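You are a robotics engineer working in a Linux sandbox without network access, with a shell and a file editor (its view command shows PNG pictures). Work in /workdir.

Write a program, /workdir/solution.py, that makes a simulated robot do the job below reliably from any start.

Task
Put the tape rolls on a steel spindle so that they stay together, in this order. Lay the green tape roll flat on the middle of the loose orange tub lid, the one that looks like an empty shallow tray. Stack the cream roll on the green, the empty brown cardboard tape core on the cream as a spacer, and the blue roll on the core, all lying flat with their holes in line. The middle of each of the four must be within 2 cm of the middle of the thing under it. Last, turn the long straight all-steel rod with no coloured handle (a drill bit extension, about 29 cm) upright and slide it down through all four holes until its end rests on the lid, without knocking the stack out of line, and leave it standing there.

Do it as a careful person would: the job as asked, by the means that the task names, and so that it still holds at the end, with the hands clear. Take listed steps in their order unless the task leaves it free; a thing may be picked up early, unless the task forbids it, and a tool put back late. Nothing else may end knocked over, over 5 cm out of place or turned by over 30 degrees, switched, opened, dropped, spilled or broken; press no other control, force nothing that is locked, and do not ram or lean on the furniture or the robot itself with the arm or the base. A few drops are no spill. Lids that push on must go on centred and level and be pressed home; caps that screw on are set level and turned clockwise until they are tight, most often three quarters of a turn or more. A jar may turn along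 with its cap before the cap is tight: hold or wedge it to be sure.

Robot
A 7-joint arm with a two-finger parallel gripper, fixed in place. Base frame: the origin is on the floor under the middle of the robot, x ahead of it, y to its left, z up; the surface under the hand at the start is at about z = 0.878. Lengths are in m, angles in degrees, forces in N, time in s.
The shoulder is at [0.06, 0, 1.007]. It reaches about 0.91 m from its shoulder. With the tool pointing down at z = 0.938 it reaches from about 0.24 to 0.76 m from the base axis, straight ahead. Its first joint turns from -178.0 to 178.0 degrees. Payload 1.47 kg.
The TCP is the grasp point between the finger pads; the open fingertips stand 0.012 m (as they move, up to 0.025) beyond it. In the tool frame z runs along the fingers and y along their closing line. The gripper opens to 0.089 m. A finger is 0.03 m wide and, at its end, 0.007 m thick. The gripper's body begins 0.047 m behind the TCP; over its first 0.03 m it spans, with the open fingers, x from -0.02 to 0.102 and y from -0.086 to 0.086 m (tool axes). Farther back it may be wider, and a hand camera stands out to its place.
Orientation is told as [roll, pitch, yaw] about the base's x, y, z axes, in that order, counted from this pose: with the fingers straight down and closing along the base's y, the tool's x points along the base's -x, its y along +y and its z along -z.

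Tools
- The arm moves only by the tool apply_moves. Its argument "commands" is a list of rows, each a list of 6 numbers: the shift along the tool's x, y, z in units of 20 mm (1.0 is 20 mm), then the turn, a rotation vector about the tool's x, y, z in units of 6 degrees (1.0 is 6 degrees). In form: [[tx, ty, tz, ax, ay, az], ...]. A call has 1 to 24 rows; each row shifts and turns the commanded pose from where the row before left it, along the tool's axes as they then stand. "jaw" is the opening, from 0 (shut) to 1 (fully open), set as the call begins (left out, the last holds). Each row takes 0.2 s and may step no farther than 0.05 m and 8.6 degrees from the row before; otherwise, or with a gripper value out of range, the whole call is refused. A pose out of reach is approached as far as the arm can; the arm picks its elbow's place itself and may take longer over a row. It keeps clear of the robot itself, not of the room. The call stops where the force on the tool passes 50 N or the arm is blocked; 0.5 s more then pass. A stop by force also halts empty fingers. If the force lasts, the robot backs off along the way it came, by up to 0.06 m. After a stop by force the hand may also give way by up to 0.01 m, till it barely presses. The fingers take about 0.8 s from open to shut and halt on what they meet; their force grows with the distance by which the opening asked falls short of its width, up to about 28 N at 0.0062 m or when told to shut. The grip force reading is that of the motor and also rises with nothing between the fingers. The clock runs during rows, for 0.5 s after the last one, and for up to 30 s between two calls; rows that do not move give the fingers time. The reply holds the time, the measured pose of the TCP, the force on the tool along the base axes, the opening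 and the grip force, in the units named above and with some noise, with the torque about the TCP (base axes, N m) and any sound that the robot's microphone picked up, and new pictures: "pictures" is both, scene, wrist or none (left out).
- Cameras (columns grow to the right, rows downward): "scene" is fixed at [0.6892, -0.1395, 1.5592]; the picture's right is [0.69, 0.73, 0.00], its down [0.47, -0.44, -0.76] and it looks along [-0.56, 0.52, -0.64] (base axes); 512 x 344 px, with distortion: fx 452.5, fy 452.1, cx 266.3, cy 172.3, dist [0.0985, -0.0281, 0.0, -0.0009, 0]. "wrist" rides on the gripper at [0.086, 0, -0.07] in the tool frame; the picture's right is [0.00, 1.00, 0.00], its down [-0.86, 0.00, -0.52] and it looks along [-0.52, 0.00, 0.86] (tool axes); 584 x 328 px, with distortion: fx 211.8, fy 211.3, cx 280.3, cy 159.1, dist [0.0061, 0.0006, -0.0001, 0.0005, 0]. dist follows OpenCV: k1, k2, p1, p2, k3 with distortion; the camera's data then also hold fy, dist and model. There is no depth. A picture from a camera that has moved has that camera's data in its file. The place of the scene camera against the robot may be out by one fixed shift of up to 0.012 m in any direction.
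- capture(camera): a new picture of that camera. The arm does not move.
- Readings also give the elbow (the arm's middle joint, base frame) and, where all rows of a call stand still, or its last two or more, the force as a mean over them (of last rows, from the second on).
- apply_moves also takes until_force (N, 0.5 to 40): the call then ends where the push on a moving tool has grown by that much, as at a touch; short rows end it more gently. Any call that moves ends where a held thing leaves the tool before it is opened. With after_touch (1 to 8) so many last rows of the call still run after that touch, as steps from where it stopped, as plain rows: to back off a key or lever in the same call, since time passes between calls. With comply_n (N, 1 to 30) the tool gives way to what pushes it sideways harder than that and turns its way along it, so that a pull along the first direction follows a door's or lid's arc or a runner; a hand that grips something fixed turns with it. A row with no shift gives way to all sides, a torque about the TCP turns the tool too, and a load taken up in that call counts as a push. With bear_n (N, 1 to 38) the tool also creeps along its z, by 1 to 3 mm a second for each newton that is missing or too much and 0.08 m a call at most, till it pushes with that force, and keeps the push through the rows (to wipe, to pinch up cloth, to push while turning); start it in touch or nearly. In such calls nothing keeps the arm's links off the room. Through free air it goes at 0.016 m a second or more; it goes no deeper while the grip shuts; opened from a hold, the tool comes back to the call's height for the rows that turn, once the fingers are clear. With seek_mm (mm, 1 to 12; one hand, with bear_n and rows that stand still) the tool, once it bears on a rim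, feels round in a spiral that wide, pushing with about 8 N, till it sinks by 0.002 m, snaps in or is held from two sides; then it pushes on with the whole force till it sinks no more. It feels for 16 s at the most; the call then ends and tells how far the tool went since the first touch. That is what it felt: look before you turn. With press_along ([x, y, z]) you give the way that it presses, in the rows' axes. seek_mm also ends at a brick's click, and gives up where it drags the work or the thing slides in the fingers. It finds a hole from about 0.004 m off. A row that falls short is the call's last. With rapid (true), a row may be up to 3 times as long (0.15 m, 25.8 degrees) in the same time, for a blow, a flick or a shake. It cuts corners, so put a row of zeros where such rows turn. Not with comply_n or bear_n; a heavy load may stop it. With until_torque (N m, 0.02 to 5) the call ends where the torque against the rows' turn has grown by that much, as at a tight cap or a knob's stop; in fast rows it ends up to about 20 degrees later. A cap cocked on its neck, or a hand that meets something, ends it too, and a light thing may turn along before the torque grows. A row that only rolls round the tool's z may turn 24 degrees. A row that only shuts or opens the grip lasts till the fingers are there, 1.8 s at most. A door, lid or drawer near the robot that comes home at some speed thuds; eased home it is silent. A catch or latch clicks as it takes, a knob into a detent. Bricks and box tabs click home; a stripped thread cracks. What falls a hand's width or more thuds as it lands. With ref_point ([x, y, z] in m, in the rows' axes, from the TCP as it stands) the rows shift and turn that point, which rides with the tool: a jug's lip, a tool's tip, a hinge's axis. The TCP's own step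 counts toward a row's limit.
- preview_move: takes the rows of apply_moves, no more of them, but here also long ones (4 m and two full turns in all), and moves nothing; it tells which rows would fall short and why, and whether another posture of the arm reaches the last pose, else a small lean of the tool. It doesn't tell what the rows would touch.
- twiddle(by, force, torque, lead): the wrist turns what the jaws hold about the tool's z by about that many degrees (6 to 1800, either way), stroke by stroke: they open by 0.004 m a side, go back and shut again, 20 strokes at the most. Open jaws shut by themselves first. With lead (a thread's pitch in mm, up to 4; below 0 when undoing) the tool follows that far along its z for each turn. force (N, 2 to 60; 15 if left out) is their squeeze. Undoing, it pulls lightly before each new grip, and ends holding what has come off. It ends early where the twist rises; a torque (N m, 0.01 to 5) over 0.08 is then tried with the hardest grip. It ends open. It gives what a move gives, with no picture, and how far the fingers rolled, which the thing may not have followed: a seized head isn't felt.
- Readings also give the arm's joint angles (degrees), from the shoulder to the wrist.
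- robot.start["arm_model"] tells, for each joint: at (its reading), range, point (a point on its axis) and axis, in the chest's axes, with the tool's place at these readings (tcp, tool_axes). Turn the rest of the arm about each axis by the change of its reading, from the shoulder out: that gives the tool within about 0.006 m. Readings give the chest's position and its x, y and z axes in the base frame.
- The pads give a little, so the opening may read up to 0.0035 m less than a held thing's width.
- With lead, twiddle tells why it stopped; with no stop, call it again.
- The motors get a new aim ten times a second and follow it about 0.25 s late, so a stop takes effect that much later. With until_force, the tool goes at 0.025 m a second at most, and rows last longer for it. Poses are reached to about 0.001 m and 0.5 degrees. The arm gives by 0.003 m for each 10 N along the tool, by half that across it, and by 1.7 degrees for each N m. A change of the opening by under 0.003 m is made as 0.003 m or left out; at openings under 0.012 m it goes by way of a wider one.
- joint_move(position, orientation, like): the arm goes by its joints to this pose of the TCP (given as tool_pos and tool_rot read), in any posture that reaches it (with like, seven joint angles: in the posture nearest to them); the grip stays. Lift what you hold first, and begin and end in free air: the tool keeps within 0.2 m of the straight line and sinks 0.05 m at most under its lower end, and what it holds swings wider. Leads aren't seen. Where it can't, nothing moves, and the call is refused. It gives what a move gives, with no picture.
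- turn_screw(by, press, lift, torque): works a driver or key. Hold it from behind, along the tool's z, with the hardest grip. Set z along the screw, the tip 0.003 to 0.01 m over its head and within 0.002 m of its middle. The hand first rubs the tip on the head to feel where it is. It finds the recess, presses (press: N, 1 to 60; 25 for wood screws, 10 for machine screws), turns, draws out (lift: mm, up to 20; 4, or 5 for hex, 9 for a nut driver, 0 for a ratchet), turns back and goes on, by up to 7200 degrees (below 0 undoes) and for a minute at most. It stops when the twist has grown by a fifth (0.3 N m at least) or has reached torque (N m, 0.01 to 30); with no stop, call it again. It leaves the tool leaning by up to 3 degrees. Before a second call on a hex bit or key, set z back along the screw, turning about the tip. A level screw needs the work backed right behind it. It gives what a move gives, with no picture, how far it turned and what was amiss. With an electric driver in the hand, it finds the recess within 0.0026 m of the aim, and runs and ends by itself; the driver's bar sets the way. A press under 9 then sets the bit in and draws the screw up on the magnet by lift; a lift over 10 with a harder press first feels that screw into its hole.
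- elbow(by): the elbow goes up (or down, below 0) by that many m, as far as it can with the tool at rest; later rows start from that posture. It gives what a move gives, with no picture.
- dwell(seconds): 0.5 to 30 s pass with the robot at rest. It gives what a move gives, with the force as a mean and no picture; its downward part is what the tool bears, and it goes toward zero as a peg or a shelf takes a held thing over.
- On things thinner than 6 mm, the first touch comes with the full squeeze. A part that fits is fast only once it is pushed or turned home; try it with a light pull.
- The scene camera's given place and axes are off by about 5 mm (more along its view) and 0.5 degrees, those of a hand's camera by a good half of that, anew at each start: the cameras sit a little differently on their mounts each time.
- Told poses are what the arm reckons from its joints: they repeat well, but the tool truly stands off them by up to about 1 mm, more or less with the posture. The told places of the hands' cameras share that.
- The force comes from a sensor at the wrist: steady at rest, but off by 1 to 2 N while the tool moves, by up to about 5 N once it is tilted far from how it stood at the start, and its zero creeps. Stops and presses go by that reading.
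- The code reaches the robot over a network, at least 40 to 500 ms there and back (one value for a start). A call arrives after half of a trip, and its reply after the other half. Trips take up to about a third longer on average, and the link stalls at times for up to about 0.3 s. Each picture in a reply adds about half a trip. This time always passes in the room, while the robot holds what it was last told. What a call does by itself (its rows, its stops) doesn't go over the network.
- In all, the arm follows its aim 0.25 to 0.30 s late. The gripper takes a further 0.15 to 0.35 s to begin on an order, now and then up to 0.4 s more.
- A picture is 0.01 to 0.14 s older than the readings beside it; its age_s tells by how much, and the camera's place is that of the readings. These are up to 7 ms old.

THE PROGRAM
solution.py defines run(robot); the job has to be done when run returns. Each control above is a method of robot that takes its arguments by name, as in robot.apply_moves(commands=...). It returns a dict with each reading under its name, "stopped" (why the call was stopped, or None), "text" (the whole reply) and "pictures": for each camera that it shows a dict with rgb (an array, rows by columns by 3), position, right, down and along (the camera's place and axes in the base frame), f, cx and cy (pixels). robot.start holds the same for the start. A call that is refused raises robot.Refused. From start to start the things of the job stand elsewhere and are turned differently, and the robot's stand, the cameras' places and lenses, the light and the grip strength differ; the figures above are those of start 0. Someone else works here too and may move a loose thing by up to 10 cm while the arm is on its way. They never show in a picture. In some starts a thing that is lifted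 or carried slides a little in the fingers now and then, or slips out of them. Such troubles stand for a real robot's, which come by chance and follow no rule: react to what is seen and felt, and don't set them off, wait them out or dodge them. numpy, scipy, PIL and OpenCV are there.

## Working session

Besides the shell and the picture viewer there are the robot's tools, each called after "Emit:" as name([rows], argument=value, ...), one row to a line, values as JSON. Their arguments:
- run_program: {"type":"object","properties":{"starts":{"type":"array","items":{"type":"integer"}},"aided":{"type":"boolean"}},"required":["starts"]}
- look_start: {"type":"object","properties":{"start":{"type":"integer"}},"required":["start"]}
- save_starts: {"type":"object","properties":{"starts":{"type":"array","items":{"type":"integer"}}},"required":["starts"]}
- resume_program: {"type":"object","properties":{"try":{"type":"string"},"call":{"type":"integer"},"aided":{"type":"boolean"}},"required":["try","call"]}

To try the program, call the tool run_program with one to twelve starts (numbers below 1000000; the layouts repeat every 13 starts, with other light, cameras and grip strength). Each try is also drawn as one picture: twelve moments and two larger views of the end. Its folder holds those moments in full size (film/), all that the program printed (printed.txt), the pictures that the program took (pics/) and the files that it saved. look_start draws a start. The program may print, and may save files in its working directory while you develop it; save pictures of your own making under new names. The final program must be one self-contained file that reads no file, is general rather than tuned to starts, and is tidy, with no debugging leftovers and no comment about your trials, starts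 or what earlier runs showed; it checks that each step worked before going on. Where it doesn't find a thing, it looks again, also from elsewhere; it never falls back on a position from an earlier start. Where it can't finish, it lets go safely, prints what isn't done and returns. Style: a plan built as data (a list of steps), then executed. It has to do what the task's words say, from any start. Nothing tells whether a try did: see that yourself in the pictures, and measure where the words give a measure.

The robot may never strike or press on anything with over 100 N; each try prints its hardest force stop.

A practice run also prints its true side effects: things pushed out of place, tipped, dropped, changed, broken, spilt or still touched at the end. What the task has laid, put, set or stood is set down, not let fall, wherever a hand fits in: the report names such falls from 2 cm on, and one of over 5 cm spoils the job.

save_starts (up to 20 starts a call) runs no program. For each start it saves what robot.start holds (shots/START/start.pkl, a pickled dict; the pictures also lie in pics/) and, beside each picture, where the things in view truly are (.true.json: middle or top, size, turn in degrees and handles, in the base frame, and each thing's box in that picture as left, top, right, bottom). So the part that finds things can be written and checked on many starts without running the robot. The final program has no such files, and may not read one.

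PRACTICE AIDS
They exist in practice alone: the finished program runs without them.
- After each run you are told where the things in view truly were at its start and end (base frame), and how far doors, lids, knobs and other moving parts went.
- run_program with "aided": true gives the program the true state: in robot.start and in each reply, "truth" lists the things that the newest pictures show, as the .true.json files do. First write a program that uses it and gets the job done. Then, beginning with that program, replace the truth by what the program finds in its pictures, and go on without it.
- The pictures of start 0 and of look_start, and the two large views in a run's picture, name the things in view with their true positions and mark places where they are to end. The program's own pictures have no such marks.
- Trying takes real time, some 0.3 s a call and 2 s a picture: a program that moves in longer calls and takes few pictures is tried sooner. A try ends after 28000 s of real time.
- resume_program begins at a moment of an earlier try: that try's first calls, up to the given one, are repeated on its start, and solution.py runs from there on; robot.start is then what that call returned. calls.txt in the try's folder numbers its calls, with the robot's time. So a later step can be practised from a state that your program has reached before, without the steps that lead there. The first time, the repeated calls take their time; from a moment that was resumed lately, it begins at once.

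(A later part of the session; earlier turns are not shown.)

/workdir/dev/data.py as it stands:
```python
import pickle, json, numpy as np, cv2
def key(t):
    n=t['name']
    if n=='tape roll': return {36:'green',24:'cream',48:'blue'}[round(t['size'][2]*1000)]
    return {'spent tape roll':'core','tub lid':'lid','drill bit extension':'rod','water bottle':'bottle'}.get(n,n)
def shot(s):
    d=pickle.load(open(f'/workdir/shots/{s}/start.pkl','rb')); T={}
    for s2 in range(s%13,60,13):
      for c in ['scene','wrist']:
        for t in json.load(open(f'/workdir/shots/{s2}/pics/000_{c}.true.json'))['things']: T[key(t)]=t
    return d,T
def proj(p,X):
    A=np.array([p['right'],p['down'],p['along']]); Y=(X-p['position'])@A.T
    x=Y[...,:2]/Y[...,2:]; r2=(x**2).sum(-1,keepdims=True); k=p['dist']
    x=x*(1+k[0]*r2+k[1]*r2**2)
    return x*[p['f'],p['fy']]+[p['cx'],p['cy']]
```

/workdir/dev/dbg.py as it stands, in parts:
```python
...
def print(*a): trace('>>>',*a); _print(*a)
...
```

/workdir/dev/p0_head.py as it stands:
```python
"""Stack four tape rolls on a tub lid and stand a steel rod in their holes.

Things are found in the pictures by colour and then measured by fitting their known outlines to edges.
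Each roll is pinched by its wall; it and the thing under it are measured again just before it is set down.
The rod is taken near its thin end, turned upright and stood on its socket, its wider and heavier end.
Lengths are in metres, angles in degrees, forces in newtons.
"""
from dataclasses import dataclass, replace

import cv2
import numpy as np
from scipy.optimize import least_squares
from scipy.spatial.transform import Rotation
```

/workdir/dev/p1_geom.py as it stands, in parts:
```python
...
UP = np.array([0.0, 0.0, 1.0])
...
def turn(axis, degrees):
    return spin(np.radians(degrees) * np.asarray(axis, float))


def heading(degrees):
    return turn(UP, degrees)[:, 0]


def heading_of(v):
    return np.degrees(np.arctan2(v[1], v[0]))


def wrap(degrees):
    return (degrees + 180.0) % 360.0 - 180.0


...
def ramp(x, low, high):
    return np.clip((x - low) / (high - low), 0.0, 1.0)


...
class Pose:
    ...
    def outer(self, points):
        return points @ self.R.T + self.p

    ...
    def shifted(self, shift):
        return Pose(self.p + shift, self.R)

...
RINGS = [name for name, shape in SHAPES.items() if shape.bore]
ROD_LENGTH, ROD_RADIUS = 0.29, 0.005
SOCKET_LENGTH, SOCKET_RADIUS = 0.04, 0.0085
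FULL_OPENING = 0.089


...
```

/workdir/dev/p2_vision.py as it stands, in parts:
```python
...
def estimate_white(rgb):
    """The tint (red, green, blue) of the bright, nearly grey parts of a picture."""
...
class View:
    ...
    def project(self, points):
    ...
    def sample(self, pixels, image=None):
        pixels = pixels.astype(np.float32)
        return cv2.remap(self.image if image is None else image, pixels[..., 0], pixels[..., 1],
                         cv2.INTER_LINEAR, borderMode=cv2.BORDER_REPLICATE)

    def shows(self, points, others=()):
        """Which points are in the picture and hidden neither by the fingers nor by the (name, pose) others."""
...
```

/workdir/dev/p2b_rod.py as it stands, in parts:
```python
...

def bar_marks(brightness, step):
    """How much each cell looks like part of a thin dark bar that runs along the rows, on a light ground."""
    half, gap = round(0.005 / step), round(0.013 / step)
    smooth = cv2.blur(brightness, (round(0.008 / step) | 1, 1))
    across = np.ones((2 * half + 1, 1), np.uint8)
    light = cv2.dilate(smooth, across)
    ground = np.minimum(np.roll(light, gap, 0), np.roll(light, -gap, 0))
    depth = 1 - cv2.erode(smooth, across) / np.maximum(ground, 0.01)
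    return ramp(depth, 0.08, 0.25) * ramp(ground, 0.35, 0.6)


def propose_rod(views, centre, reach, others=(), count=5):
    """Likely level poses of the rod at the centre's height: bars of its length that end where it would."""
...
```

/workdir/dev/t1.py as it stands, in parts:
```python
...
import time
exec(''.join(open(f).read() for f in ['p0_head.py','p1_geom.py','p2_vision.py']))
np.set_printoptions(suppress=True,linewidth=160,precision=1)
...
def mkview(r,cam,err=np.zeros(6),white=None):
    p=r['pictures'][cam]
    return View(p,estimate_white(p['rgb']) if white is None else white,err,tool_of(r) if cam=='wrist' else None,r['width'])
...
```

```bash
cd /workdir/dev; cat >> p2b_rod.py <<'E'


def rod_strip(view, pose, along, across, others):
    """Brightness on a grid round the rod's axis, a row for each place along it, and which rows are in view."""
    points = pose.outer(np.stack(np.broadcast_arrays(along[:, None], across, 0.0), axis=-1))
    return view.sample(view.project(points)).mean(axis=2), view.shows(pose.outer(along[:, None] * [1, 0, 0]), others)


def align_rod(view, guess, others=()):
    """Turn and shift the guess sideways onto the sharpest lines that run along it; also how well they keep on."""
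    along, across = np.arange(-0.11, 0.09, 0.002), np.arange(-0.022, 0.0221, 0.0005)
    best = (0.0, guess, 0.0)
    for yaw in np.arange(-6, 6.1, 0.4):
        pose = Pose(guess.p, turn(UP, yaw) @ guess.R)
        strip, seen = rod_strip(view, pose, along, across, others)
        if seen.sum() < 30:
            continue
        slopes = np.gradient(np.log(strip[seen]), axis=1)
        usual = np.median(slopes, axis=0)
        energy = np.convolve(usual ** 2, np.hanning(41), "same")
        if energy.max() > best[0]:
            offset = across[np.argmax(energy)]
            band = np.abs(across - offset) < 0.008
            best = (energy.max(), pose.shifted(offset * pose.R[:, 1]),
                    np.mean(similarity(slopes[:, band], usual[band]) > 0.5))
    return best[1:]


def similarity(rows, pattern):
    return 2 * rows @ pattern / (np.sum(rows ** 2, axis=1) + pattern @ pattern + 1e-12)


def fit_rod(view, guess, others=()):
    """The rod's pose near the guess, its x pointing to the socket, or None if that is not the whole rod."""
    pose, steadiness = align_rod(view, guess, others)
    along, across = np.arange(-250, 251) * 0.001, np.arange(-20, 21) * 0.001
    strip, seen = rod_strip(view, pose, along, across, others)
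    slopes = np.gradient(np.log(cv2.blur(strip, (1, 5))), axis=1)[:, np.abs(across) < 0.008]
    alike = ramp(similarity(slopes, np.median(slopes[np.abs(along) < 0.08], axis=0)), 0.3, 0.8) * seen
    half = (ROD_LENGTH - SOCKET_LENGTH) / 2

    def shaft(middle):
        away = np.abs(along - middle)
        return alike[away < half].mean() - 0.3 * alike[(away > half) & (away < half + 0.025)].mean()

    def socket(middle, side):
        rows = np.abs(along - middle - side * (half + SOCKET_LENGTH / 2)) < 0.014
        profile = np.median(strip[rows], axis=0)
        ground = min(profile[across < -0.008].max(), profile[across > 0.008].max())
        return 1 - profile[np.abs(across) < SOCKET_RADIUS].mean() / ground if seen[rows].all() else np.nan

    middle = max(np.arange(-0.07, 0.07, 0.001), key=shaft)
    depths = {side: socket(middle, side) for side in (-1, 1)}
    side = max(depths, key=depths.get)
    R = turn(UP, heading_of(side * pose.R[:, 0]))
    out = Pose(pose.p + (middle + side * SOCKET_LENGTH / 2) * pose.R[:, 0], R)
    out.info=(steadiness, shaft(middle), depths[side], depths[-side])
    return out
E
cat > t5.py <<'E'
from t1 import *
import glob
exec(open('p2b_rod.py').read())
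def err(p,T):
    c=np.array(T['rod']['centre']); u=heading(T['rod']['yaw']+90); n=np.cross(UP,u)
    return '[%.2f %.2f %.2f %.2f | ax %.0f lat %.1f yaw %.1f]'%(*p.info,(p.p-c)@u*1000,(p.p-c)@n*1000,wrap(heading_of(p.R[:,0])-T['rod']['yaw']-90))
for run in sorted(glob.glob('/workdir/runs/005_*')):
    L=pickle.load(open(run+'/log.pkl','rb')); s=int(run.split('start')[1]); T=shot(s)[1]
    P=[r for t,k,r in L[1:] if r.get('pictures')]
    white=np.median([estimate_white(r['pictures']['wrist']['rgb']) for r in P[:6]],0)
    V=[mkview(r,'wrist',white=white) for r in P]
    c=np.array([0.3,0.33,0.903])
    for nm,vs in [('0',[V[0]]),('3',[V[3]]),('6',[V[6]])]:
        t0=time.time(); G=propose_rod(vs,c,0.35,count=3); print(s,nm,*[err(fit_rod(vs[0],p),T) for p in G])
    g=fit_rod(V[6],G[0])
    for v in V[7:]:
        p,st=align_rod(v,g); p.info=(st,0,0,0); print('    hover',err(p,T))
E
python t5.py
```

```text
1 0 [0.84 0.78 -0.01 nan | ax 25 lat 12.1 yaw -180.0] [0.75 0.71 0.36 0.35 | ax -47 lat 12.1 yaw -180.0] [0.98 0.81 nan -0.57 | ax -423 lat 12.5 yaw 110.8]
1 3 [0.99 0.82 0.40 0.04 | ax -3 lat -2.2 yaw 0.8] [0.99 0.85 0.40 0.05 | ax -2 lat -2.7 yaw 0.8] [1.00 0.72 -0.27 -0.68 | ax -334 lat 30.0 yaw 111.6]
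1 6 [1.00 0.95 0.34 0.28 | ax -38 lat -0.7 yaw -179.6] [0.05 0.29 0.25 -0.11 | ax 20 lat -8.3 yaw -4.0] [0.00 0.00 nan -0.10 | ax -279 lat 31.8 yaw 174.0]
    hover [1.00 0.00 0.00 0.00 | ax -38 lat -3.2 yaw 179.6]
    hover [1.00 0.00 0.00 0.00 | ax -38 lat -2.2 yaw -180.0]
10 0 [0.82 0.71 -0.09 nan | ax 32 lat 10.5 yaw -179.6]
10 3 [0.99 0.85 0.34 -0.37 | ax -7 lat 3.9 yaw 0.0] [0.97 0.85 0.01 -1.21 | ax -348 lat 55.0 yaw 112.4] [1.00 0.75 -0.18 -0.92 | ax -340 lat 34.7 yaw 112.0]
10 6 [0.84 0.74 0.47 0.15 | ax -3 lat 2.1 yaw 0.0] [0.45 0.43 0.15 -0.01 | ax 12 lat 5.0 yaw -178.0] [0.46 0.45 0.13 0.01 | ax 14 lat -18.7 yaw -4.4]
    hover [1.00 0.00 0.00 0.00 | ax -3 lat 2.1 yaw 0.0]
    hover [1.00 0.00 0.00 0.00 | ax -3 lat 3.6 yaw 0.0]
11 0 [0.86 0.81 -0.05 nan | ax 28 lat 18.0 yaw -180.0] [0.79 0.77 0.33 0.03 | ax -16 lat 17.5 yaw 0.0] [0.09 0.12 -0.11 nan | ax 131 lat -117.0 yaw 169.6]
11 3 [0.98 0.84 0.40 -0.03 | ax -7 lat -0.6 yaw 0.0] [1.00 0.71 -0.06 -1.33 | ax -290 lat -77.4 yaw 111.2] [1.00 0.85 -0.00 -1.02 | ax -341 lat 52.6 yaw 111.6]
11 6 [0.97 0.86 0.44 0.30 | ax 5 lat 4.5 yaw 0.4] [0.28 0.43 -0.04 -0.15 | ax 27 lat -10.2 yaw -4.0] [0.19 0.01 0.23 -0.02 | ax -170 lat 20.2 yaw -6.0]
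    hover [1.00 0.00 0.00 0.00 | ax 5 lat 1.5 yaw -0.4]
    hover [0.96 0.00 0.00 0.00 | ax 5 lat 2.5 yaw 0.0]
17 0 [0.86 0.78 0.02 nan | ax 25 lat 15.1 yaw -179.2] [0.64 0.55 -0.05 -0.21 | ax -175 lat 8.2 yaw 175.6] [1.00 0.85 -0.06 -0.85 | ax -416 lat 14.1 yaw 110.8]
17 3 [0.99 0.89 0.38 0.00 | ax 1 lat 4.2 yaw 0.8] [1.00 0.72 -0.07 -1.35 | ax -294 lat -64.9 yaw 112.0] [1.00 0.86 -0.02 -0.84 | ax -343 lat 55.3 yaw 112.4]
17 6 [1.00 0.93 0.22 -0.06 | ax -1 lat 0.3 yaw 0.4] [0.30 0.45 0.05 -0.08 | ax -1 lat -10.8 yaw -2.0] [0.12 0.22 0.07 nan | ax -86 lat -77.3 yaw 140.4]
18 0 [0.88 0.81 -0.00 nan | ax 26 lat 17.9 yaw -179.6]
18 3 [0.99 0.84 0.20 -0.29 | ax -3 lat 3.1 yaw -179.6] [0.64 0.62 -0.41 -0.54 | ax -335 lat 31.6 yaw 112.0] [0.78 0.90 0.03 -0.01 | ax -336 lat 31.4 yaw -67.6]
18 6 [0.98 0.87 0.44 -0.01 | ax 1 lat 6.8 yaw 1.2] [0.04 0.20 0.30 -0.06 | ax -136 lat -1.1 yaw 2.0] [0.72 0.53 0.16 -0.01 | ax 18 lat 6.1 yaw -176.0]
4 0 [0.90 0.82 0.02 nan | ax 25 lat 10.0 yaw -179.6] [0.54 0.25 0.20 -0.01 | ax -94 lat -74.6 yaw 140.8]
4 3 [1.00 0.86 0.19 -0.26 | ax 6 lat 5.3 yaw -180.0] [1.00 0.72 -0.08 -1.37 | ax -300 lat -36.8 yaw 112.0] [1.00 0.85 -0.01 -0.71 | ax -338 lat 57.2 yaw 112.4]
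4 6 [0.92 0.91 0.46 -0.03 | ax 1 lat 8.8 yaw 0.4] [0.00 0.07 0.18 0.01 | ax 132 lat -0.2 yaw 176.0] [0.11 0.24 0.14 nan | ax -85 lat -76.2 yaw 140.8]
7 0 [0.91 0.76 -0.14 nan | ax 25 lat 16.5 yaw -179.6] [0.79 0.73 -0.16 nan | ax 24 lat 16.3 yaw -180.0] [0.76 0.71 0.35 -0.07 | ax -21 lat 15.6 yaw 0.0]
7 3 [0.98 0.79 0.12 -0.15 | ax -2 lat -5.3 yaw 179.6] [1.00 0.71 -0.46 -0.68 | ax -337 lat 29.6 yaw 111.6] [1.00 0.85 0.01 -0.87 | ax -346 lat 52.0 yaw 111.6]
7 6 [0.97 0.95 0.25 0.23 | ax -38 lat -3.7 yaw -179.6] [0.27 0.24 0.25 -0.53 | ax -85 lat 13.2 yaw -4.0] [0.00 0.13 0.33 -0.06 | ax -53 lat -7.0 yaw 4.0]
    hover [1.00 0.00 0.00 0.00 | ax -38 lat -4.7 yaw -180.0]
    hover [1.00 0.00 0.00 0.00 | ax -38 lat -3.7 yaw 179.6]
9 0 [0.90 0.79 -0.01 -0.02 | ax 71 lat 9.8 yaw 0.4] [0.81 0.78 -0.01 -0.03 | ax 71 lat 10.4 yaw 0.8] [0.09 0.53 0.01 nan | ax 173 lat -153.5 yaw 169.2]
9 3 [1.00 0.90 -0.20 nan | ax -30 lat 3.0 yaw -180.0] [1.00 0.84 -0.01 -1.04 | ax -344 lat 53.6 yaw 112.4] [1.00 0.82 -0.01 -0.97 | ax -344 lat 55.4 yaw 112.0]
9 6 [0.97 0.88 0.22 0.06 | ax 3 lat -0.4 yaw 0.4] [1.00 0.86 0.20 0.06 | ax 2 lat -0.8 yaw 0.4] [0.49 0.35 0.21 -0.16 | ax -52 lat 12.4 yaw -4.0]
    hover [1.00 0.00 0.00 0.00 | ax 3 lat 4.1 yaw 0.4]
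    hover [1.00 0.00 0.00 0.00 | ax 3 lat 4.1 yaw 0.4]
```

```bash
cd /workdir/dev; cat > t4.py <<'E'
from t1 import *
import glob
rows=[]
for run in sorted(glob.glob('/workdir/runs/005_*')):
    L=pickle.load(open(run+'/log.pkl','rb')); s=int(run.split('start')[1]); T=shot(s)[1]
    P=[r for t,k,r in L[1:] if r.get('pictures')]
    white=np.median([estimate_white(r['pictures']['wrist']['rgb']) for r in P[:6]],0)
    c=np.array(T['rod']['centre']); u=heading(T['rod']['yaw']+90); n=np.cross(UP,u)
    a,b=np.meshgrid(np.arange(-360,360)*0.0005,np.arange(-55,55)*0.0005)
    pts=c+a[...,None]*u+b[...,None]*n
    ims=[]
    for r in [P[6],P[-1]]:
        v=mkview(r,'wrist',white=white); im=np.clip(v.sample(v.project(pts))*220,0,255).astype(np.uint8); im[55,::40]=[255,0,0]; im[0]=0; ims.append(im)
    rows.append(np.hstack(ims))
cv2.imwrite('/workdir/v/a.png',np.vstack(rows)[...,::-1])
E
python t4.py
```

```text
(no output)
```

View /workdir/v/a.png

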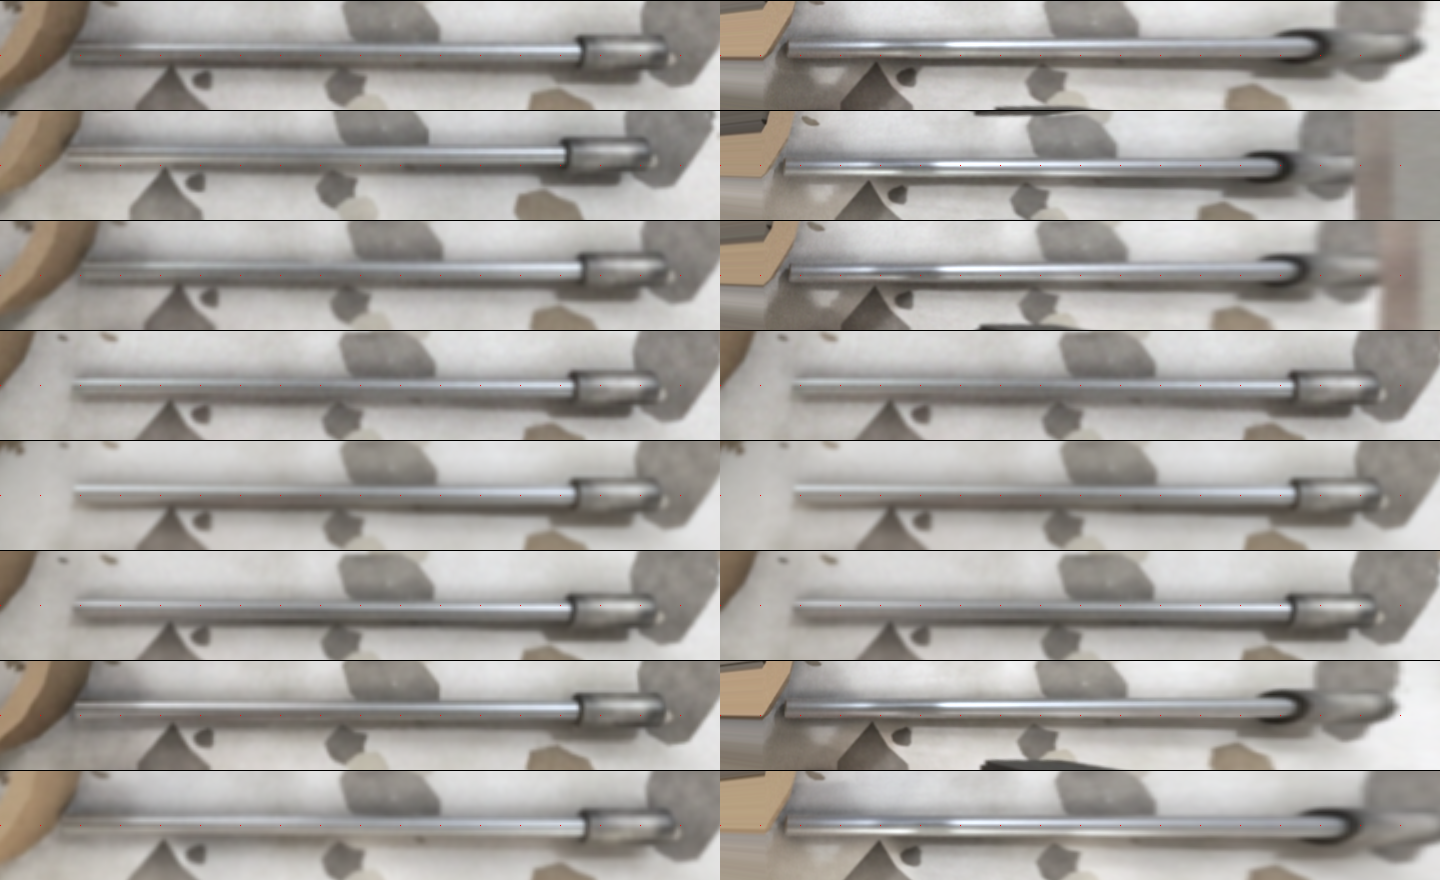

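```bash
cd /workdir/dev; python - <<'E'
s=open('p2b_rod.py').read()
s=s[:s.index('def rod_strip')]
s+='''def rod_strip(view, pose, along, others):
    """Brightness on a grid round the rod's axis, a column for each place along it, and which columns are in view."""
    points = pose.outer(np.stack(np.broadcast_arrays(along, ACROSS_ROD[:, None], 0.0), axis=-1))
    return view.sample(view.project(points)).mean(axis=2), view.shows(pose.outer(along[:, None] * [1, 0, 0]), others)


def steadiness(strip, typical):
    """How much each column's middle looks like those of the typical columns, from 0 to 1."""
    slopes = np.gradient(np.log(cv2.blur(strip, (5, 1))), axis=0)[np.abs(ACROSS_ROD) < 0.0075]
    usual = np.median(slopes[:, typical], axis=1)
    return ramp(2 * usual @ slopes / (np.sum(slopes ** 2, axis=0) + usual @ usual + 0.002), 0.3, 0.8)


def align_rod(view, guess, others=()):
    """The guess turned and shifted sideways onto the narrow lines of shine that run along a steel rod, or None."""
    best, most = None, 0.0
    for yaw in np.arange(-6, 6.1, 0.4):
        pose = Pose(guess.p, turn(UP, yaw) @ guess.R)
        strip, seen = rod_strip(view, pose, np.arange(-0.1, 0.09, 0.002), others)
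        if seen.sum() < 30:
            continue
        profile = np.median(np.log(strip[:, seen] / np.median(strip[:, seen], axis=0)), axis=1)[:, None]
        narrow = np.ones((9, 1), np.uint8)
        shine = cv2.morphologyEx(profile, cv2.MORPH_TOPHAT, narrow)
        lines = shine + 0.5 * cv2.morphologyEx(profile, cv2.MORPH_BLACKHAT, narrow)
        lines = np.convolve(lines[:, 0], np.hanning(15), "same")
        if lines.max() > most:
            best, most = pose.shifted(ACROSS_ROD[np.argmax(lines)] * pose.R[:, 1]), lines.max()
    return best


def fit_rod(view, guess, others=()):
    """The rod's pose near the guess, with its x towards the socket, and how well that fits, from 0 to 1."""
    pose = align_rod(view, guess, others)
    if pose is None:
        return guess, 0.0
    along = np.arange(-240, 241) * 0.001
    strip, seen = rod_strip(view, pose, along, others)
    alike = steadiness(strip, np.abs(along) < 0.08) * seen
    bar = bar_marks(strip, 0.001)[np.abs(ACROSS_ROD) < 0.005].max(axis=0) * seen
    end = ROD_LENGTH / 2

    def score(choice):
        place = (along - choice[0]) * choice[1]
        shaft, socket, before, after = ((place > low) & (place <= high) for low, high in (
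            (-end, end - SOCKET_LENGTH), (end - SOCKET_LENGTH, end), (-end - 0.025, -end), (end, end + 0.025)))
        return (0.8 * np.mean((alike * (1 + bar) / 2)[shaft]) + 0.2 * np.mean((bar * (1 - alike / 2))[socket])
                - 0.1 * np.mean((bar + alike)[before]) - 0.1 * np.mean(alike[after]))

    best = max(((middle, side) for middle in np.arange(-0.06, 0.06, 0.001) for side in (-1, 1)), key=score)
    other = max(score((middle, -best[1])) for middle in np.arange(-0.06, 0.06, 0.001))
    out = Pose(pose.p + best[0] * pose.R[:, 0], turn(UP, heading_of(best[1] * pose.R[:, 0])))
    out.info = (score(best), other)
    return out, score(best)
'''
s=s.replace('def bar_marks','ACROSS_ROD = np.arange(-26, 27) * 0.001\n\n\ndef bar_marks')
open('p2b_rod.py','w').write(s)
s=open('t5.py').read()
s=s.replace("'[%.2f %.2f %.2f %.2f |","'[%.2f %.2f |").replace("err(fit_rod(vs[0],p),T)","err(fit_rod(vs[0],p,O)[0],T)").replace("g=fit_rod(V[6],G[0])","g=fit_rod(V[6],G[0],O)[0]").replace("p,st=align_rod(v,g); p.info=(st,0,0,0)","p=fit_rod(v,g,O)[0]").replace("    c=np.array([0.3","    O=[(n,Pose(np.array(T[n]['centre']),np.eye(3))) for n in RINGS]\n    c=np.array([0.3").replace("(*p.info,","(*getattr(p,'info',(0,0)),")
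open('t5.py','w').write(s)
E
python t5.py
```

```text
1 0 [0.76 0.65 | ax 27 lat 7.7 yaw 178.8] [0.21 0.11 | ax -114 lat 12.8 yaw -6.0] [0.48 0.44 | ax -411 lat -25.4 yaw -69.6]
1 3 [0.68 0.58 | ax 15 lat -9.5 yaw 178.8] [0.77 0.69 | ax 9 lat -9.4 yaw -0.4] [0.55 0.55 | ax -327 lat 0.9 yaw -68.0]
1 6 [0.84 0.74 | ax 7 lat 4.2 yaw 0.0] [0.20 0.04 | ax -92 lat 7.6 yaw -6.4] [0.21 0.01 | ax -194 lat 19.4 yaw -6.0]
    hover [0.64 0.61 | ax 17 lat -7.1 yaw 178.8]
    hover [0.88 0.74 | ax -8 lat 3.0 yaw 0.4]
10 0 [0.36 0.13 | ax 0 lat -6.8 yaw 8.0]
10 3 [0.78 0.70 | ax -5 lat -1.6 yaw -0.4] [0.62 0.61 | ax -336 lat 16.6 yaw -67.6] [0.21 0.16 | ax -283 lat -76.3 yaw 116.0]
10 6 [0.62 0.58 | ax 16 lat -8.3 yaw 179.6] [0.33 0.31 | ax -25 lat 0.3 yaw 2.8] [0.20 0.05 | ax -96 lat 5.6 yaw -5.2]
    hover [0.83 0.80 | ax -3 lat -1.2 yaw -0.4]
    hover [0.89 0.77 | ax -8 lat 7.5 yaw 0.4]
11 0 [0.79 0.67 | ax 29 lat 12.2 yaw 178.8] [0.32 0.24 | ax -109 lat 17.3 yaw -5.2] [0.14 0.04 | ax 131 lat -100.9 yaw -20.0]
11 3 [0.61 0.61 | ax -11 lat 4.1 yaw -2.8] [0.20 0.15 | ax -268 lat -90.4 yaw 116.8] [0.59 0.59 | ax -343 lat 47.6 yaw 111.6]
11 6 [0.84 0.73 | ax 9 lat -5.5 yaw 0.0] [0.21 0.08 | ax -89 lat 7.4 yaw -6.0] [0.16 0.00 | ax -236 lat 7.3 yaw -8.0]
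    hover [0.64 0.59 | ax 10 lat -4.5 yaw 178.4]
    hover [0.50 0.50 | ax -2 lat -5.2 yaw 178.8]
17 0 [0.77 0.66 | ax 15 lat 10.0 yaw -176.4] [0.44 0.30 | ax -163 lat 11.7 yaw -5.2] [0.45 0.45 | ax -403 lat -25.9 yaw -69.2]
17 3 [0.29 0.28 | ax 54 lat 17.8 yaw -173.6] [0.22 0.14 | ax -290 lat -77.5 yaw 116.4] [0.55 0.55 | ax -337 lat 53.2 yaw 112.0]
17 6 [0.92 0.68 | ax -1 lat -2.2 yaw 0.4] [0.20 0.03 | ax -29 lat 2.6 yaw -7.2] [0.05 0.01 | ax -117 lat -93.9 yaw 146.0]
18 0 [0.82 0.78 | ax -0 lat 13.7 yaw 0.4]
18 3 [0.24 0.23 | ax 52 lat 15.9 yaw -173.6] [0.44 0.38 | ax -306 lat -49.4 yaw 113.6] [0.51 0.49 | ax -334 lat 42.6 yaw -68.8]
18 6 [0.81 0.76 | ax 19 lat 6.3 yaw -178.4] [0.26 0.00 | ax -112 lat 3.2 yaw 2.8] [0.21 0.01 | ax 141 lat 26.4 yaw -168.4]
4 0 [0.81 0.78 | ax 4 lat 5.3 yaw 179.6] [0.04 0.00 | ax -169 lat -47.0 yaw 143.6]
4 3 [0.82 0.70 | ax -2 lat 9.6 yaw 2.0] [0.48 0.37 | ax -290 lat -46.5 yaw -66.8] [0.53 0.48 | ax -342 lat 83.5 yaw -69.2]
4 6 [0.94 0.73 | ax -0 lat -0.2 yaw 0.4] [0.21 0.13 | ax 130 lat -0.0 yaw 174.0] [0.12 0.00 | ax -140 lat -58.1 yaw 134.4]
7 0 [0.67 0.60 | ax 27 lat 9.7 yaw 178.4] [0.29 0.29 | ax -71 lat 6.3 yaw 7.6] [0.22 0.20 | ax -71 lat 12.8 yaw -6.4]
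7 3 [0.72 0.69 | ax 7 lat -8.9 yaw 179.2] [0.21 0.16 | ax -282 lat -78.9 yaw 115.6] [0.59 0.59 | ax -334 lat 13.7 yaw -68.4]
7 6 [0.88 0.70 | ax 6 lat -5.5 yaw 0.8] [0.23 0.07 | ax -114 lat 14.6 yaw -8.0] [0.32 0.24 | ax 7 lat 10.4 yaw -171.2]
    hover [0.70 0.69 | ax 7 lat -6.5 yaw 179.2]
    hover [0.53 0.53 | ax -21 lat -7.2 yaw -0.8]
9 0 [0.73 0.61 | ax 33 lat 5.6 yaw 179.6] [0.17 0.12 | ax -75 lat -10.4 yaw 11.6] [0.49 0.42 | ax 168 lat -143.1 yaw 169.6]
9 3 [0.71 0.66 | ax -33 lat -1.5 yaw -180.0] [0.67 0.56 | ax -346 lat 47.5 yaw -66.8] [0.68 0.56 | ax -309 lat -45.9 yaw 110.8]
9 6 [0.86 0.71 | ax 2 lat -1.4 yaw 0.4] [0.70 0.60 | ax -2 lat -1.7 yaw 1.2] [0.21 -0.06 | ax -104 lat 13.7 yaw -6.4]
    hover [0.87 0.69 | ax -2 lat -0.4 yaw 0.0]
    hover [0.72 0.72 | ax -3 lat 1.5 yaw -179.2]
```

```bash
cd /workdir/dev; cat > t6.py <<'E'
from t1 import *
import glob
exec(open('p2b_rod.py').read())
im=np.full((800,1500,3),255,np.uint8)
for i,run in enumerate(sorted(glob.glob('/workdir/runs/005_*'))):
    L=pickle.load(open(run+'/log.pkl','rb')); s=int(run.split('start')[1]); T=shot(s)[1]
    P=[r for t,k,r in L[1:] if r.get('pictures')]
    white=np.median([estimate_white(r['pictures']['wrist']['rgb']) for r in P[:6]],0)
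    pose=Pose(np.array(T['rod']['centre']),turn(UP,T['rod']['yaw']+90))
    for j,r in enumerate([P[0],P[3],P[6],P[-1]]):
        v=mkview(r,'wrist',white=white)
        strip,seen=rod_strip(v,pose,np.arange(-0.1,0.09,0.002),())
        pr=np.median(strip[:,seen],1)
        cv2.polylines(im,[np.c_[j*230+np.arange(53)*4,i*100+95-pr*80].astype(np.int32)],False,(0,0,0))
        cv2.line(im,(j*230+104,i*100),(j*230+104,i*100+95),(0,0,255))
        if j==2:
            strip,seen=rod_strip(v,pose,np.arange(-0.24,0.24,0.001),())
            k=22+np.argmax(pr[22:30])
            cv2.polylines(im,[np.c_[960+np.arange(480),i*100+95-strip[k-3:k+4].mean(0)*80].astype(np.int32)],False,(0,0,0))
            for x in(-145,105,145): cv2.line(im,(1200+x,i*100),(1200+x,i*100+95),(0,0,255))
cv2.imwrite('/workdir/v/a.png',im)
E
python t6.py
```

```text
(no output)
```

View /workdir/v/a.png

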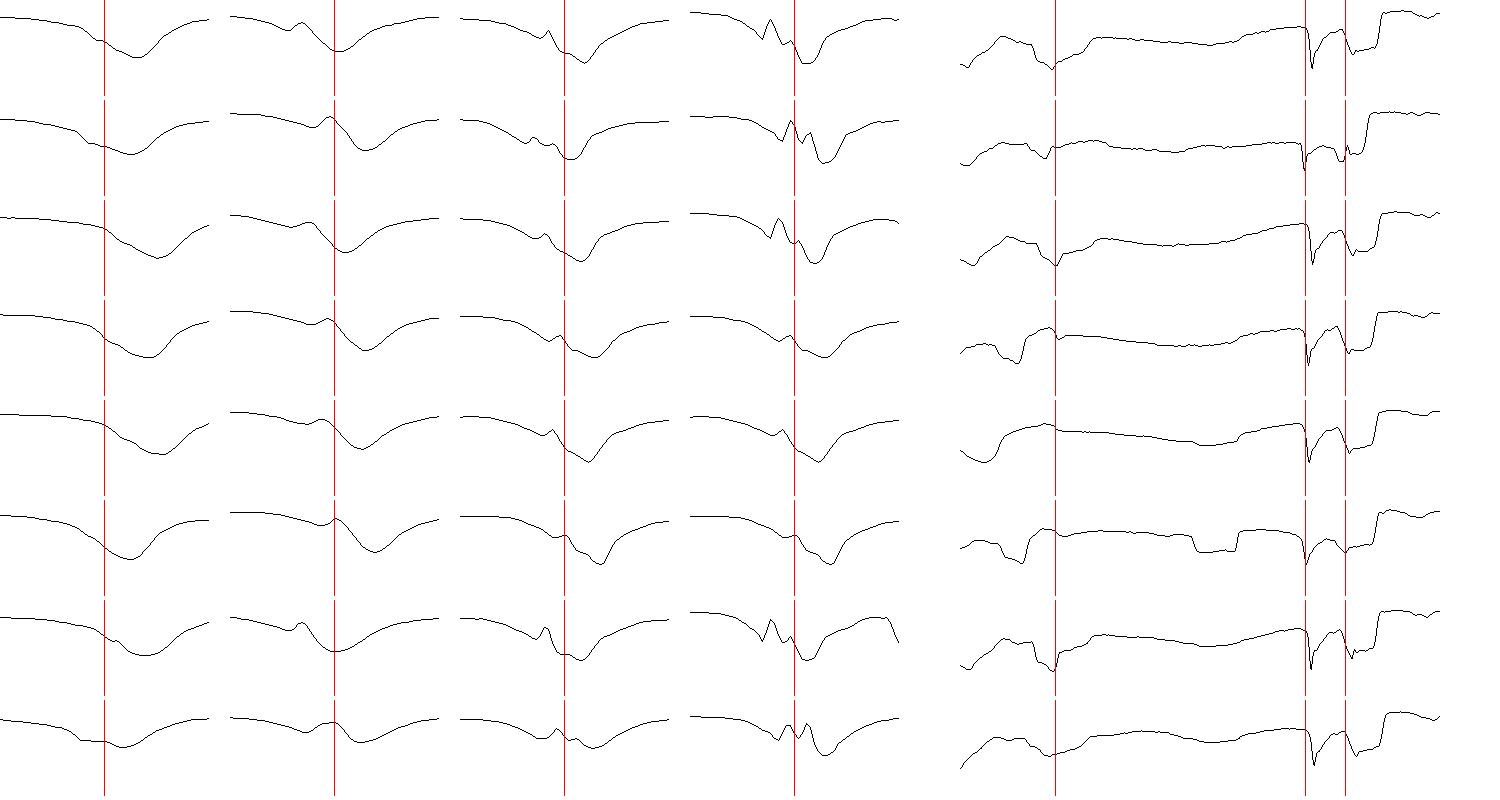

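```bash
cd /workdir/dev; python - <<'E'
s=open('p2b_rod.py').read()
s=s[:s.index('def steadiness')]
s+='''def align_rod(view, guess, others):
    """The guess turned along the bar that it lies on and shifted onto its line of shine, or None."""
    options = []
    for yaw in np.arange(-6, 6.1, 0.4):
        pose = Pose(guess.p, turn(UP, yaw) @ guess.R)
        strip, seen = rod_strip(view, pose, np.arange(-0.11, 0.09, 0.002), others)
        if seen.sum() >= 30:
            slopes = np.median(np.diff(np.log(strip[:, seen]), axis=0), axis=1)
            options.append((slopes @ slopes, pose, np.r_[0, np.cumsum(slopes)]))
    if not options:
        return None
    _, pose, profile = max(options, key=lambda option: option[0])
    shine = cv2.morphologyEx(profile[:, None], cv2.MORPH_TOPHAT, np.ones((11, 1), np.uint8))[:, 0]
    darkest = ACROSS_ROD[np.argmin(profile)]
    score = np.convolve(shine, np.hanning(9), "same") * (np.abs(ACROSS_ROD - darkest) < 0.014) - 0.02 * profile
    return pose.shifted(ACROSS_ROD[np.argmax(score)] * pose.R[:, 1])


def fit_rod(view, guess, others=()):
    """The rod's pose near the guess, with its x towards the socket, and how well that fits, from 0 to 1."""
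    pose = align_rod(view, guess, others)
    if pose is None:
        return guess, 0.0
    along = np.arange(-240, 241) * 0.001
    strip, seen = rod_strip(view, pose, along, others)
    bar = bar_marks(strip, 0.001)[np.abs(ACROSS_ROD) < 0.010].max(axis=0) * seen
    axis = np.log(strip[np.abs(ACROSS_ROD) < 0.0035]).mean(axis=0)[None]
    notch = ramp(cv2.morphologyEx(axis, cv2.MORPH_BLACKHAT, np.ones((1, 25), np.uint8))[0], 0.1, 0.7) * seen

    def score(choice):
        shoulder, side = choice
        place = (along - along[shoulder]) * side
        shaft, socket, before = ((place > low) & (place <= high) for low, high in (
            (-SHAFT_LENGTH, -0.015), (0, SOCKET_LENGTH), (-SHAFT_LENGTH - 0.04, -SHAFT_LENGTH - 0.01)))
        return (0.55 * np.mean((bar * (1 - notch))[shaft]) + 0.15 * bar[socket].mean() + 0.3 * notch[shoulder]
                - 0.15 * bar[before].mean())

    choices = [(i, np.sign(along[i])) for i in np.flatnonzero(np.abs(np.abs(along) - 0.105) < 0.055)]
    shoulder, side = max(choices, key=score)
    middle = pose.p + (along[shoulder] + side * (SOCKET_LENGTH - ROD_LENGTH / 2)) * pose.R[:, 0]
    out = Pose(middle, turn(UP, heading_of(side * pose.R[:, 0])))
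    out.info = (score((shoulder, side)), max(score(c) for c in choices if c[1] != side))
    return out, score((shoulder, side))
'''
open('p2b_rod.py','w').write(s)
s=open('p1_geom.py').read()
s=s.replace("SOCKET_LENGTH, SOCKET_RADIUS = 0.04, 0.0085\n","SOCKET_LENGTH, SOCKET_RADIUS = 0.04, 0.0085\nSHAFT_LENGTH = ROD_LENGTH - SOCKET_LENGTH\n")
open('p1_geom.py','w').write(s)
E
python t5.py
```

```text
1 0 [0.74 0.67 | ax -0 lat 8.0 yaw 0.4] [0.61 0.53 | ax -11 lat -6.4 yaw 0.0] [0.45 0.43 | ax -413 lat -19.8 yaw -69.2]
1 3 [0.86 0.63 | ax 9 lat -8.5 yaw 0.4] [0.86 0.63 | ax 10 lat -7.8 yaw 0.4] [0.57 0.54 | ax -293 lat -58.9 yaw 111.6]
1 6 [0.99 0.66 | ax 6 lat -3.9 yaw 0.4] [0.65 0.52 | ax -14 lat 0.1 yaw -4.0] [0.19 0.17 | ax -139 lat -6.7 yaw -8.4]
    hover [1.00 0.68 | ax 10 lat -5.9 yaw 0.0]
    hover [0.89 0.65 | ax 16 lat -5.9 yaw 0.0]
10 0 [0.70 0.66 | ax 6 lat 6.3 yaw 0.0]
10 3 [0.83 0.62 | ax -6 lat -1.6 yaw 0.0] [0.45 0.43 | ax -343 lat 57.1 yaw -67.6] [0.58 0.54 | ax -300 lat -52.4 yaw 111.6]
10 6 [0.97 0.66 | ax 0 lat -7.5 yaw 0.4] [0.69 0.68 | ax 1 lat 3.1 yaw 2.0] [0.63 0.55 | ax -21 lat -8.1 yaw -4.0]
    hover [1.00 0.68 | ax -3 lat -0.5 yaw 0.0]
    hover [0.98 0.66 | ax -4 lat -0.6 yaw 0.4]
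11 0 [0.67 0.65 | ax 12 lat 13.5 yaw -179.6] [0.65 0.57 | ax -10 lat 13.0 yaw 0.0] [0.26 0.26 | ax 145 lat -110.4 yaw 169.2]
11 3 [0.77 0.64 | ax 7 lat -7.6 yaw 0.0] [0.59 0.54 | ax -291 lat -55.4 yaw 111.6] [0.54 0.53 | ax -293 lat -52.3 yaw -68.4]
11 6 [0.97 0.67 | ax 8 lat -4.5 yaw 0.4] [0.66 0.56 | ax -8 lat -1.3 yaw -4.0] [0.32 0.24 | ax -140 lat 5.0 yaw 165.2]
    hover [1.00 0.68 | ax 5 lat -3.5 yaw 0.0]
    hover [0.93 0.64 | ax 7 lat -3.5 yaw 0.0]
17 0 [0.68 0.68 | ax 4 lat 10.3 yaw 1.6] [0.52 0.38 | ax -80 lat 7.7 yaw -0.4] [0.38 0.37 | ax -408 lat -16.0 yaw -68.8]
17 3 [0.84 0.65 | ax 5 lat -2.3 yaw 0.0] [0.48 0.46 | ax -292 lat -53.4 yaw 112.0] [0.49 0.46 | ax -292 lat -52.7 yaw 112.0]
17 6 [0.98 0.66 | ax 4 lat -1.2 yaw 0.4] [0.60 0.47 | ax -32 lat -3.7 yaw -2.0] [0.14 0.12 | ax -152 lat -54.6 yaw 146.0]
18 0 [0.68 0.67 | ax 2 lat 13.7 yaw -178.4]
18 3 [0.82 0.66 | ax 3 lat -3.4 yaw 0.0] [0.43 0.43 | ax -296 lat -51.8 yaw -68.0] [0.43 0.43 | ax -295 lat -51.5 yaw -67.6]
18 6 [0.95 0.67 | ax 4 lat -2.2 yaw 0.8] [0.50 0.33 | ax -89 lat -3.4 yaw 2.0] [0.62 0.49 | ax 39 lat 4.5 yaw -176.0]
4 0 [0.69 0.68 | ax 3 lat 6.3 yaw 0.4] [0.36 0.13 | ax -107 lat -107.7 yaw 146.0]
4 3 [0.86 0.65 | ax 9 lat -0.2 yaw 0.0] [0.49 0.44 | ax -288 lat -51.3 yaw 112.0] [0.37 0.34 | ax -300 lat -22.4 yaw -68.0]
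4 6 [0.97 0.67 | ax 3 lat -0.2 yaw 0.4] [0.39 0.35 | ax 34 lat 25.2 yaw 176.0] [0.22 0.18 | ax -164 lat -58.6 yaw 146.0]
7 0 [0.70 0.67 | ax 1 lat 10.5 yaw 0.0] [0.75 0.66 | ax 2 lat 9.3 yaw 0.0] [0.60 0.56 | ax -7 lat -4.4 yaw 0.0]
7 3 [0.87 0.62 | ax 1 lat -8.8 yaw 0.0] [0.57 0.54 | ax -297 lat -57.6 yaw 111.6] [0.48 0.42 | ax -307 lat -32.6 yaw -68.4]
7 6 [1.00 0.68 | ax 6 lat -4.4 yaw 0.4] [0.66 0.57 | ax -14 lat -2.8 yaw -4.0] [0.69 0.69 | ax 11 lat 4.5 yaw -176.0]
    hover [1.00 0.68 | ax 2 lat -5.4 yaw 0.0]
    hover [0.93 0.64 | ax 5 lat -5.4 yaw 0.0]
9 0 [0.64 0.62 | ax 8 lat 4.5 yaw 0.0] [0.65 0.62 | ax 8 lat 3.7 yaw 0.0] [0.33 0.24 | ax 190 lat -131.9 yaw -10.8]
9 3 [0.56 0.54 | ax -42 lat -1.5 yaw -180.0] [0.45 0.43 | ax -336 lat 51.3 yaw -67.6] [0.55 0.52 | ax -294 lat -53.6 yaw 112.0]
9 6 [0.96 0.66 | ax 10 lat -1.4 yaw 0.4] [0.97 0.66 | ax 9 lat -1.8 yaw 0.4] [0.59 0.47 | ax -22 lat -4.2 yaw -4.0]
    hover [0.93 0.68 | ax 20 lat -0.4 yaw 0.0]
    hover [0.73 0.68 | ax 32 lat -1.4 yaw 0.0]
```

```bash
cd /workdir/dev; cat t2.py; cat > t7.py <<'E'
from t1 import *
L=pickle.load(open('/workdir/runs/002_start0/log.pkl','rb'))
print(type(L[0]),len(L[0]))
E
python t7.py; sed -n 1,200p exp1_body.py | head -120
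```

```text
from t1 import *
L=pickle.load(open('/workdir/runs/002_start0/log.pkl','rb'))
white=estimate_white(L[5][2]['pictures']['wrist']['rgb'])
T0={key(t):t for t in L[0][2]['truth']}
def tp(t): return Pose(np.array(t['centre']),turn(UP,t['yaw']))
use={3:list(SHAPES),5:list(SHAPES),7:list(SHAPES),10:list(SHAPES),12:['green','lid'],15:['green'],32:['cream','core','blue'],34:['cream'],51:['core','blue'],54:['core','blue'],56:['core'],76:['blue'],78:['blue']}
err=np.zeros(6)
for it in range(3):
    E=[]
    for i,ns in use.items():
        v=mkview(L[i][2],'wrist',err,white)
        for n in ns:
            f=fit_shape([v],SHAPES[n],tp(T0[n]),height_spread=0.004)
            if f.count>30: E.append((i,n,f.edges[0]))
    def res(x):
        out=[]
        for i,n,e in E:
            e.view.correct(x[:6]); k=list(SHAPES).index(n)
            if n in('green','blue','cream'): out.append(e.misfit(tp(T0[n]).shifted(x[6+3*k:9+3*k])))
        return np.concatenate(out+[x[6:]/0.0001])
    X=least_squares(res,np.r_[err,np.zeros(15)],loss='soft_l1',x_scale=0.001).x; r=res(X); err=X[:6]; print(X[6:]*1000)
    print(err[:3]*1000,np.degrees(err[3:])*10,np.median(abs(r)))
acc={}
for i,n,e in E:
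    k=list(SHAPES).index(n); pose=tp(T0[n]).shifted(X[6+3*k:9+3*k]); m=-e.misfit(pose)*e.noise
    rad=norm(e.points[:,:2]); out=unit(level(e.points))
    if n=='lid': out=np.where((abs(e.points[:,0])/0.055>abs(e.points[:,1])/0.085)[:,None],np.sign(e.points)*[1,0,0],np.sign(e.points)*[0,1,0])
    k=np.sum((e.view.project(pose.outer(e.points+0.001*out))-e.view.project(pose.outer(e.points)))*e.normals,1)
    for p,a,b,rr in zip(e.points,m,k,rad):
        kind='rim' if (n!='lid' and rr<0.054) else 'top' if p[2]>0 else 'bot'
        acc.setdefault((n,kind),[]).append((heading_of(p),a/b+(rr*1000 if n!='lid' else 0)))
for k,v in sorted(acc.items()):
    v=np.array(v); print(k,len(v),np.percentile(v[:,1],[10,25,50,75,90]))
    if k[0] in('core','lid'): print('     ',np.array([np.median(v[abs(wrap(v[:,0]-a))<7.6,1]) for a in range(0,360,15)]))

for i,n,e in E:
    f=fit_shape([e.view],SHAPES[n],tp(T0[n]),height_spread=0.02)
    print(i,n,(f.pose.p-T0[n]['centre'])*1000,round(f.support,2),end=' | ')
<class 'tuple'> 3
import pickle, time
LOG=[]
class Arm:
    def __init__(self, robot):
        self.robot=robot; self.last=robot.start; self.kin=Kinematics(robot.start); self.tag=''
        self.truth={}
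        self.note(robot.start,'start')
    def note(self, r, what):
        self.last=r
        for t in r.get('truth',[]) or []:
            n=t['name']
            if n=='tape roll': n={36:'green',24:'cream',48:'blue'}[round(t['size'][2]*1000)]
            n={'spent tape roll':'core','tub lid':'lid','drill bit extension':'rod'}.get(n,n)
            if n in self.truth and np.linalg.norm(np.array(self.truth[n]['centre'])-t['centre'])>0.0015 or n not in self.truth and n in('green','cream','blue','core','lid','rod'):
                print('     *',n,t['centre'],t.get('yaw'),t.get('tilt'),t.get('foot_top_z'))
            self.truth[n]=t
        LOG.append((self.tag,what,r))
        print(len(LOG)-1,self.tag,what,r['clock'],r['tool_pos'],r['tool_rot'],'F',r['wrist_force'],'T',r['wrist_torque'],'w',r['width'],r['grasp_force'],'q',[round(a) for a in r['joint angles']],r['stopped'] or '')
        extra=[l for l in r['text'].split('\n') if l.split(':')[0] not in ('clock','tool_pos','tool_rot','wrist_force','wrist_torque','width','grasp_force','joint angles','elbow','chest position','chest axes','truth')]
        if extra: print('       ',str(extra)[:400])
        return r
    @property
    def p(self): return np.array(self.last['tool_pos'])
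    @property
    def R(self): return rot_of(self.last['tool_rot'])
    @property
    def q(self): return np.array(self.last['joint angles'])
    def go(self, p, R=None, step=0.03, **kw):
        p0,R0=self.p,self.R
        R=R0 if R is None else R
        rv=Rot.from_matrix(R0.T@R).as_rotvec()
        n=int(max(1,np.ceil(np.linalg.norm(p-p0)/step),np.ceil(np.degrees(np.linalg.norm(rv))/7)))
        rows=[];Rk=R0
        for k in range(n):
            rows.append([*(Rk.T@(p-p0)/n/0.02),*(np.degrees(rv)/n/6)])
            Rk=Rk@Rot.from_rotvec(rv/n).as_matrix()
        rows=np.round(rows,5).tolist()
        while rows:
            part,rows=rows[:24],rows[24:]
            k=dict(kw)
            if rows: k.pop('pictures',None)
            r=self.note(self.robot.apply_moves(commands=part,**k),'go '+str(np.round(p,4)))
            if r['stopped']: break
        return r
    def jaw(self,w,**kw):
        return self.note(self.robot.apply_moves(commands=[[0]*6]*3,jaw=w/0.089,**kw),'jaw')
    def jump(self,p,R,seed):
        q=self.kin.solve(p,R,seed)
        return self.note(self.robot.joint_move(position=list(p),orientation=list(rpy_of(R)),like=list(q)),'jump')
    def look(self,which='both'):
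        return self.note(self.robot.apply_moves(commands=[[0]*6]*2,pictures=which),'look')
def facing(h,t=0):
    return turn(UP,h)@turn([0,1,0],-t)@turn(UP,180)@DOWN
def unit(h): return np.array([np.cos(np.radians(h)),np.sin(np.radians(h)),0])
def bearing(p): return np.degrees(np.arctan2(p[1],p[0]-0.06))
def run(robot):
    a=Arm(robot)
    try: job(a)
    finally: pickle.dump(LOG,open('log.pkl','wb'))
def job(a):
    C=lambda n: np.array(a.truth[n]['centre'])
    a.go(np.r_[a.p[:2],1.26])
    lid=C('lid'); b=bearing(lid)
    a.tag='survey'
    for k,dh in enumerate([90,0,-90]):
        R=facing(b+dh,20); p=lid+0.06*unit(b)+[0,0,0.33]
        if k==0: a.jump(p,R,[b,0,0,90,0,90,-dh])
        else: a.go(p,R)
        a.look()
    top=0.909
    for name,side,h,rg,depth in [('green',150,0.036,0.0465,0.026),('cream',-30,0.024,0.0465,0.019),('core',200,0.036,0.054,0.026),('blue',215,0.048,0.0465,0.028)]:
        a.tag=name
        c=C(name); b=bearing(c)
        hd=min([side+90,side-90],key=lambda x:abs((x-b+180)%360-180))
        R=facing(hd)
        g=c+rg*unit(side); g[2]=c[2]+h/2-depth+0.024
        a.go(np.r_[a.p[:2],1.2])
        a.go(np.r_[g[:2],1.2],R,jaw=0.05/0.089); a.look()
        c=C(name);g=c+rg*unit(side); g[2]=c[2]+h/2-depth+0.024
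        a.go(g+[0,0,0.06],R); a.look()
        c=C(name);g=c+rg*unit(side); g[2]=c[2]+h/2-depth+0.024
        a.go(g+[0,0,0.05],R)
        a.go(g,R,until_force=8); a.look()
        a.jaw(0); a.look()
        zc=top+h/2+0.03
        a.go(a.p+[0,0,zc-c[2]],R,step=0.02); a.look()
        off=a.p-C(name)
        lid=C('lid')
        a.go(np.r_[lid[:2]+(C(name)-lid)[:2]*0.0,zc]+off,R,step=0.02); a.look()
        off=a.p-C(name);lid=C('lid')
        a.go(np.r_[lid[:2],top+h/2+0.008]+off,R,step=0.02); a.look()
        a.go(a.p-[0,0,0.025],R,step=0.002,until_force=4); a.look()
        a.jaw(0.05); a.look()
        a.go(a.p+[0,0,0.06],R,step=0.02); a.look()
        top+=h
    a.tag='rod'
    u=unit(a.truth['rod']['yaw']+90)
    if u[1]<0:u=-u
    hd=np.degrees(np.arctan2(-u[1],-u[0]))
    R=facing(hd)
    g=C('rod')-0.06*u; g[2]=0.897+0.026
    a.go(np.r_[a.p[:2],1.25])
    a.jump(np.r_[g[:2],1.25],R,[50,0,0,90,0,90,120]); a.look()
    a.go(g+[0,0,0.1],R,jaw=0.04/0.089); a.look()
    g=C('rod')-0.06*u; g[2]=0.897+0.026
    a.go(g+[0,0,0.02],R); a.look()
    a.go(g,R,until_force=5); a.look()
    a.jaw(0); a.look()
    a.go(g+[0,0,0.04],R,step=0.01); a.look()
    a.go(np.r_[g[:2],1.2],R,step=0.02); a.look()
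    lid=C('lid'); b=bearing(lid)
    a.go(np.r_[g[:2],1.2],facing(b-10)); a.look()
    a.go(np.r_[g[:2],1.2],facing(b+90)); a.look()
    a.go(np.r_[g[:2],1.3],facing(b+90,90)); a.look()
    R=a.R
    off=a.p-C('rod')
    a.go(np.r_[lid[:2],top+0.145+0.03]+off,R,step=0.02); a.look()
    a.go(np.r_[lid[:2],0.9+0.145+0.015]+off,R,step=0.015); a.look()
    a.go(a.p-[0,0,0.03],R,step=0.002,until_force=3); a.look()
    a.jaw(0.02); a.look()
```

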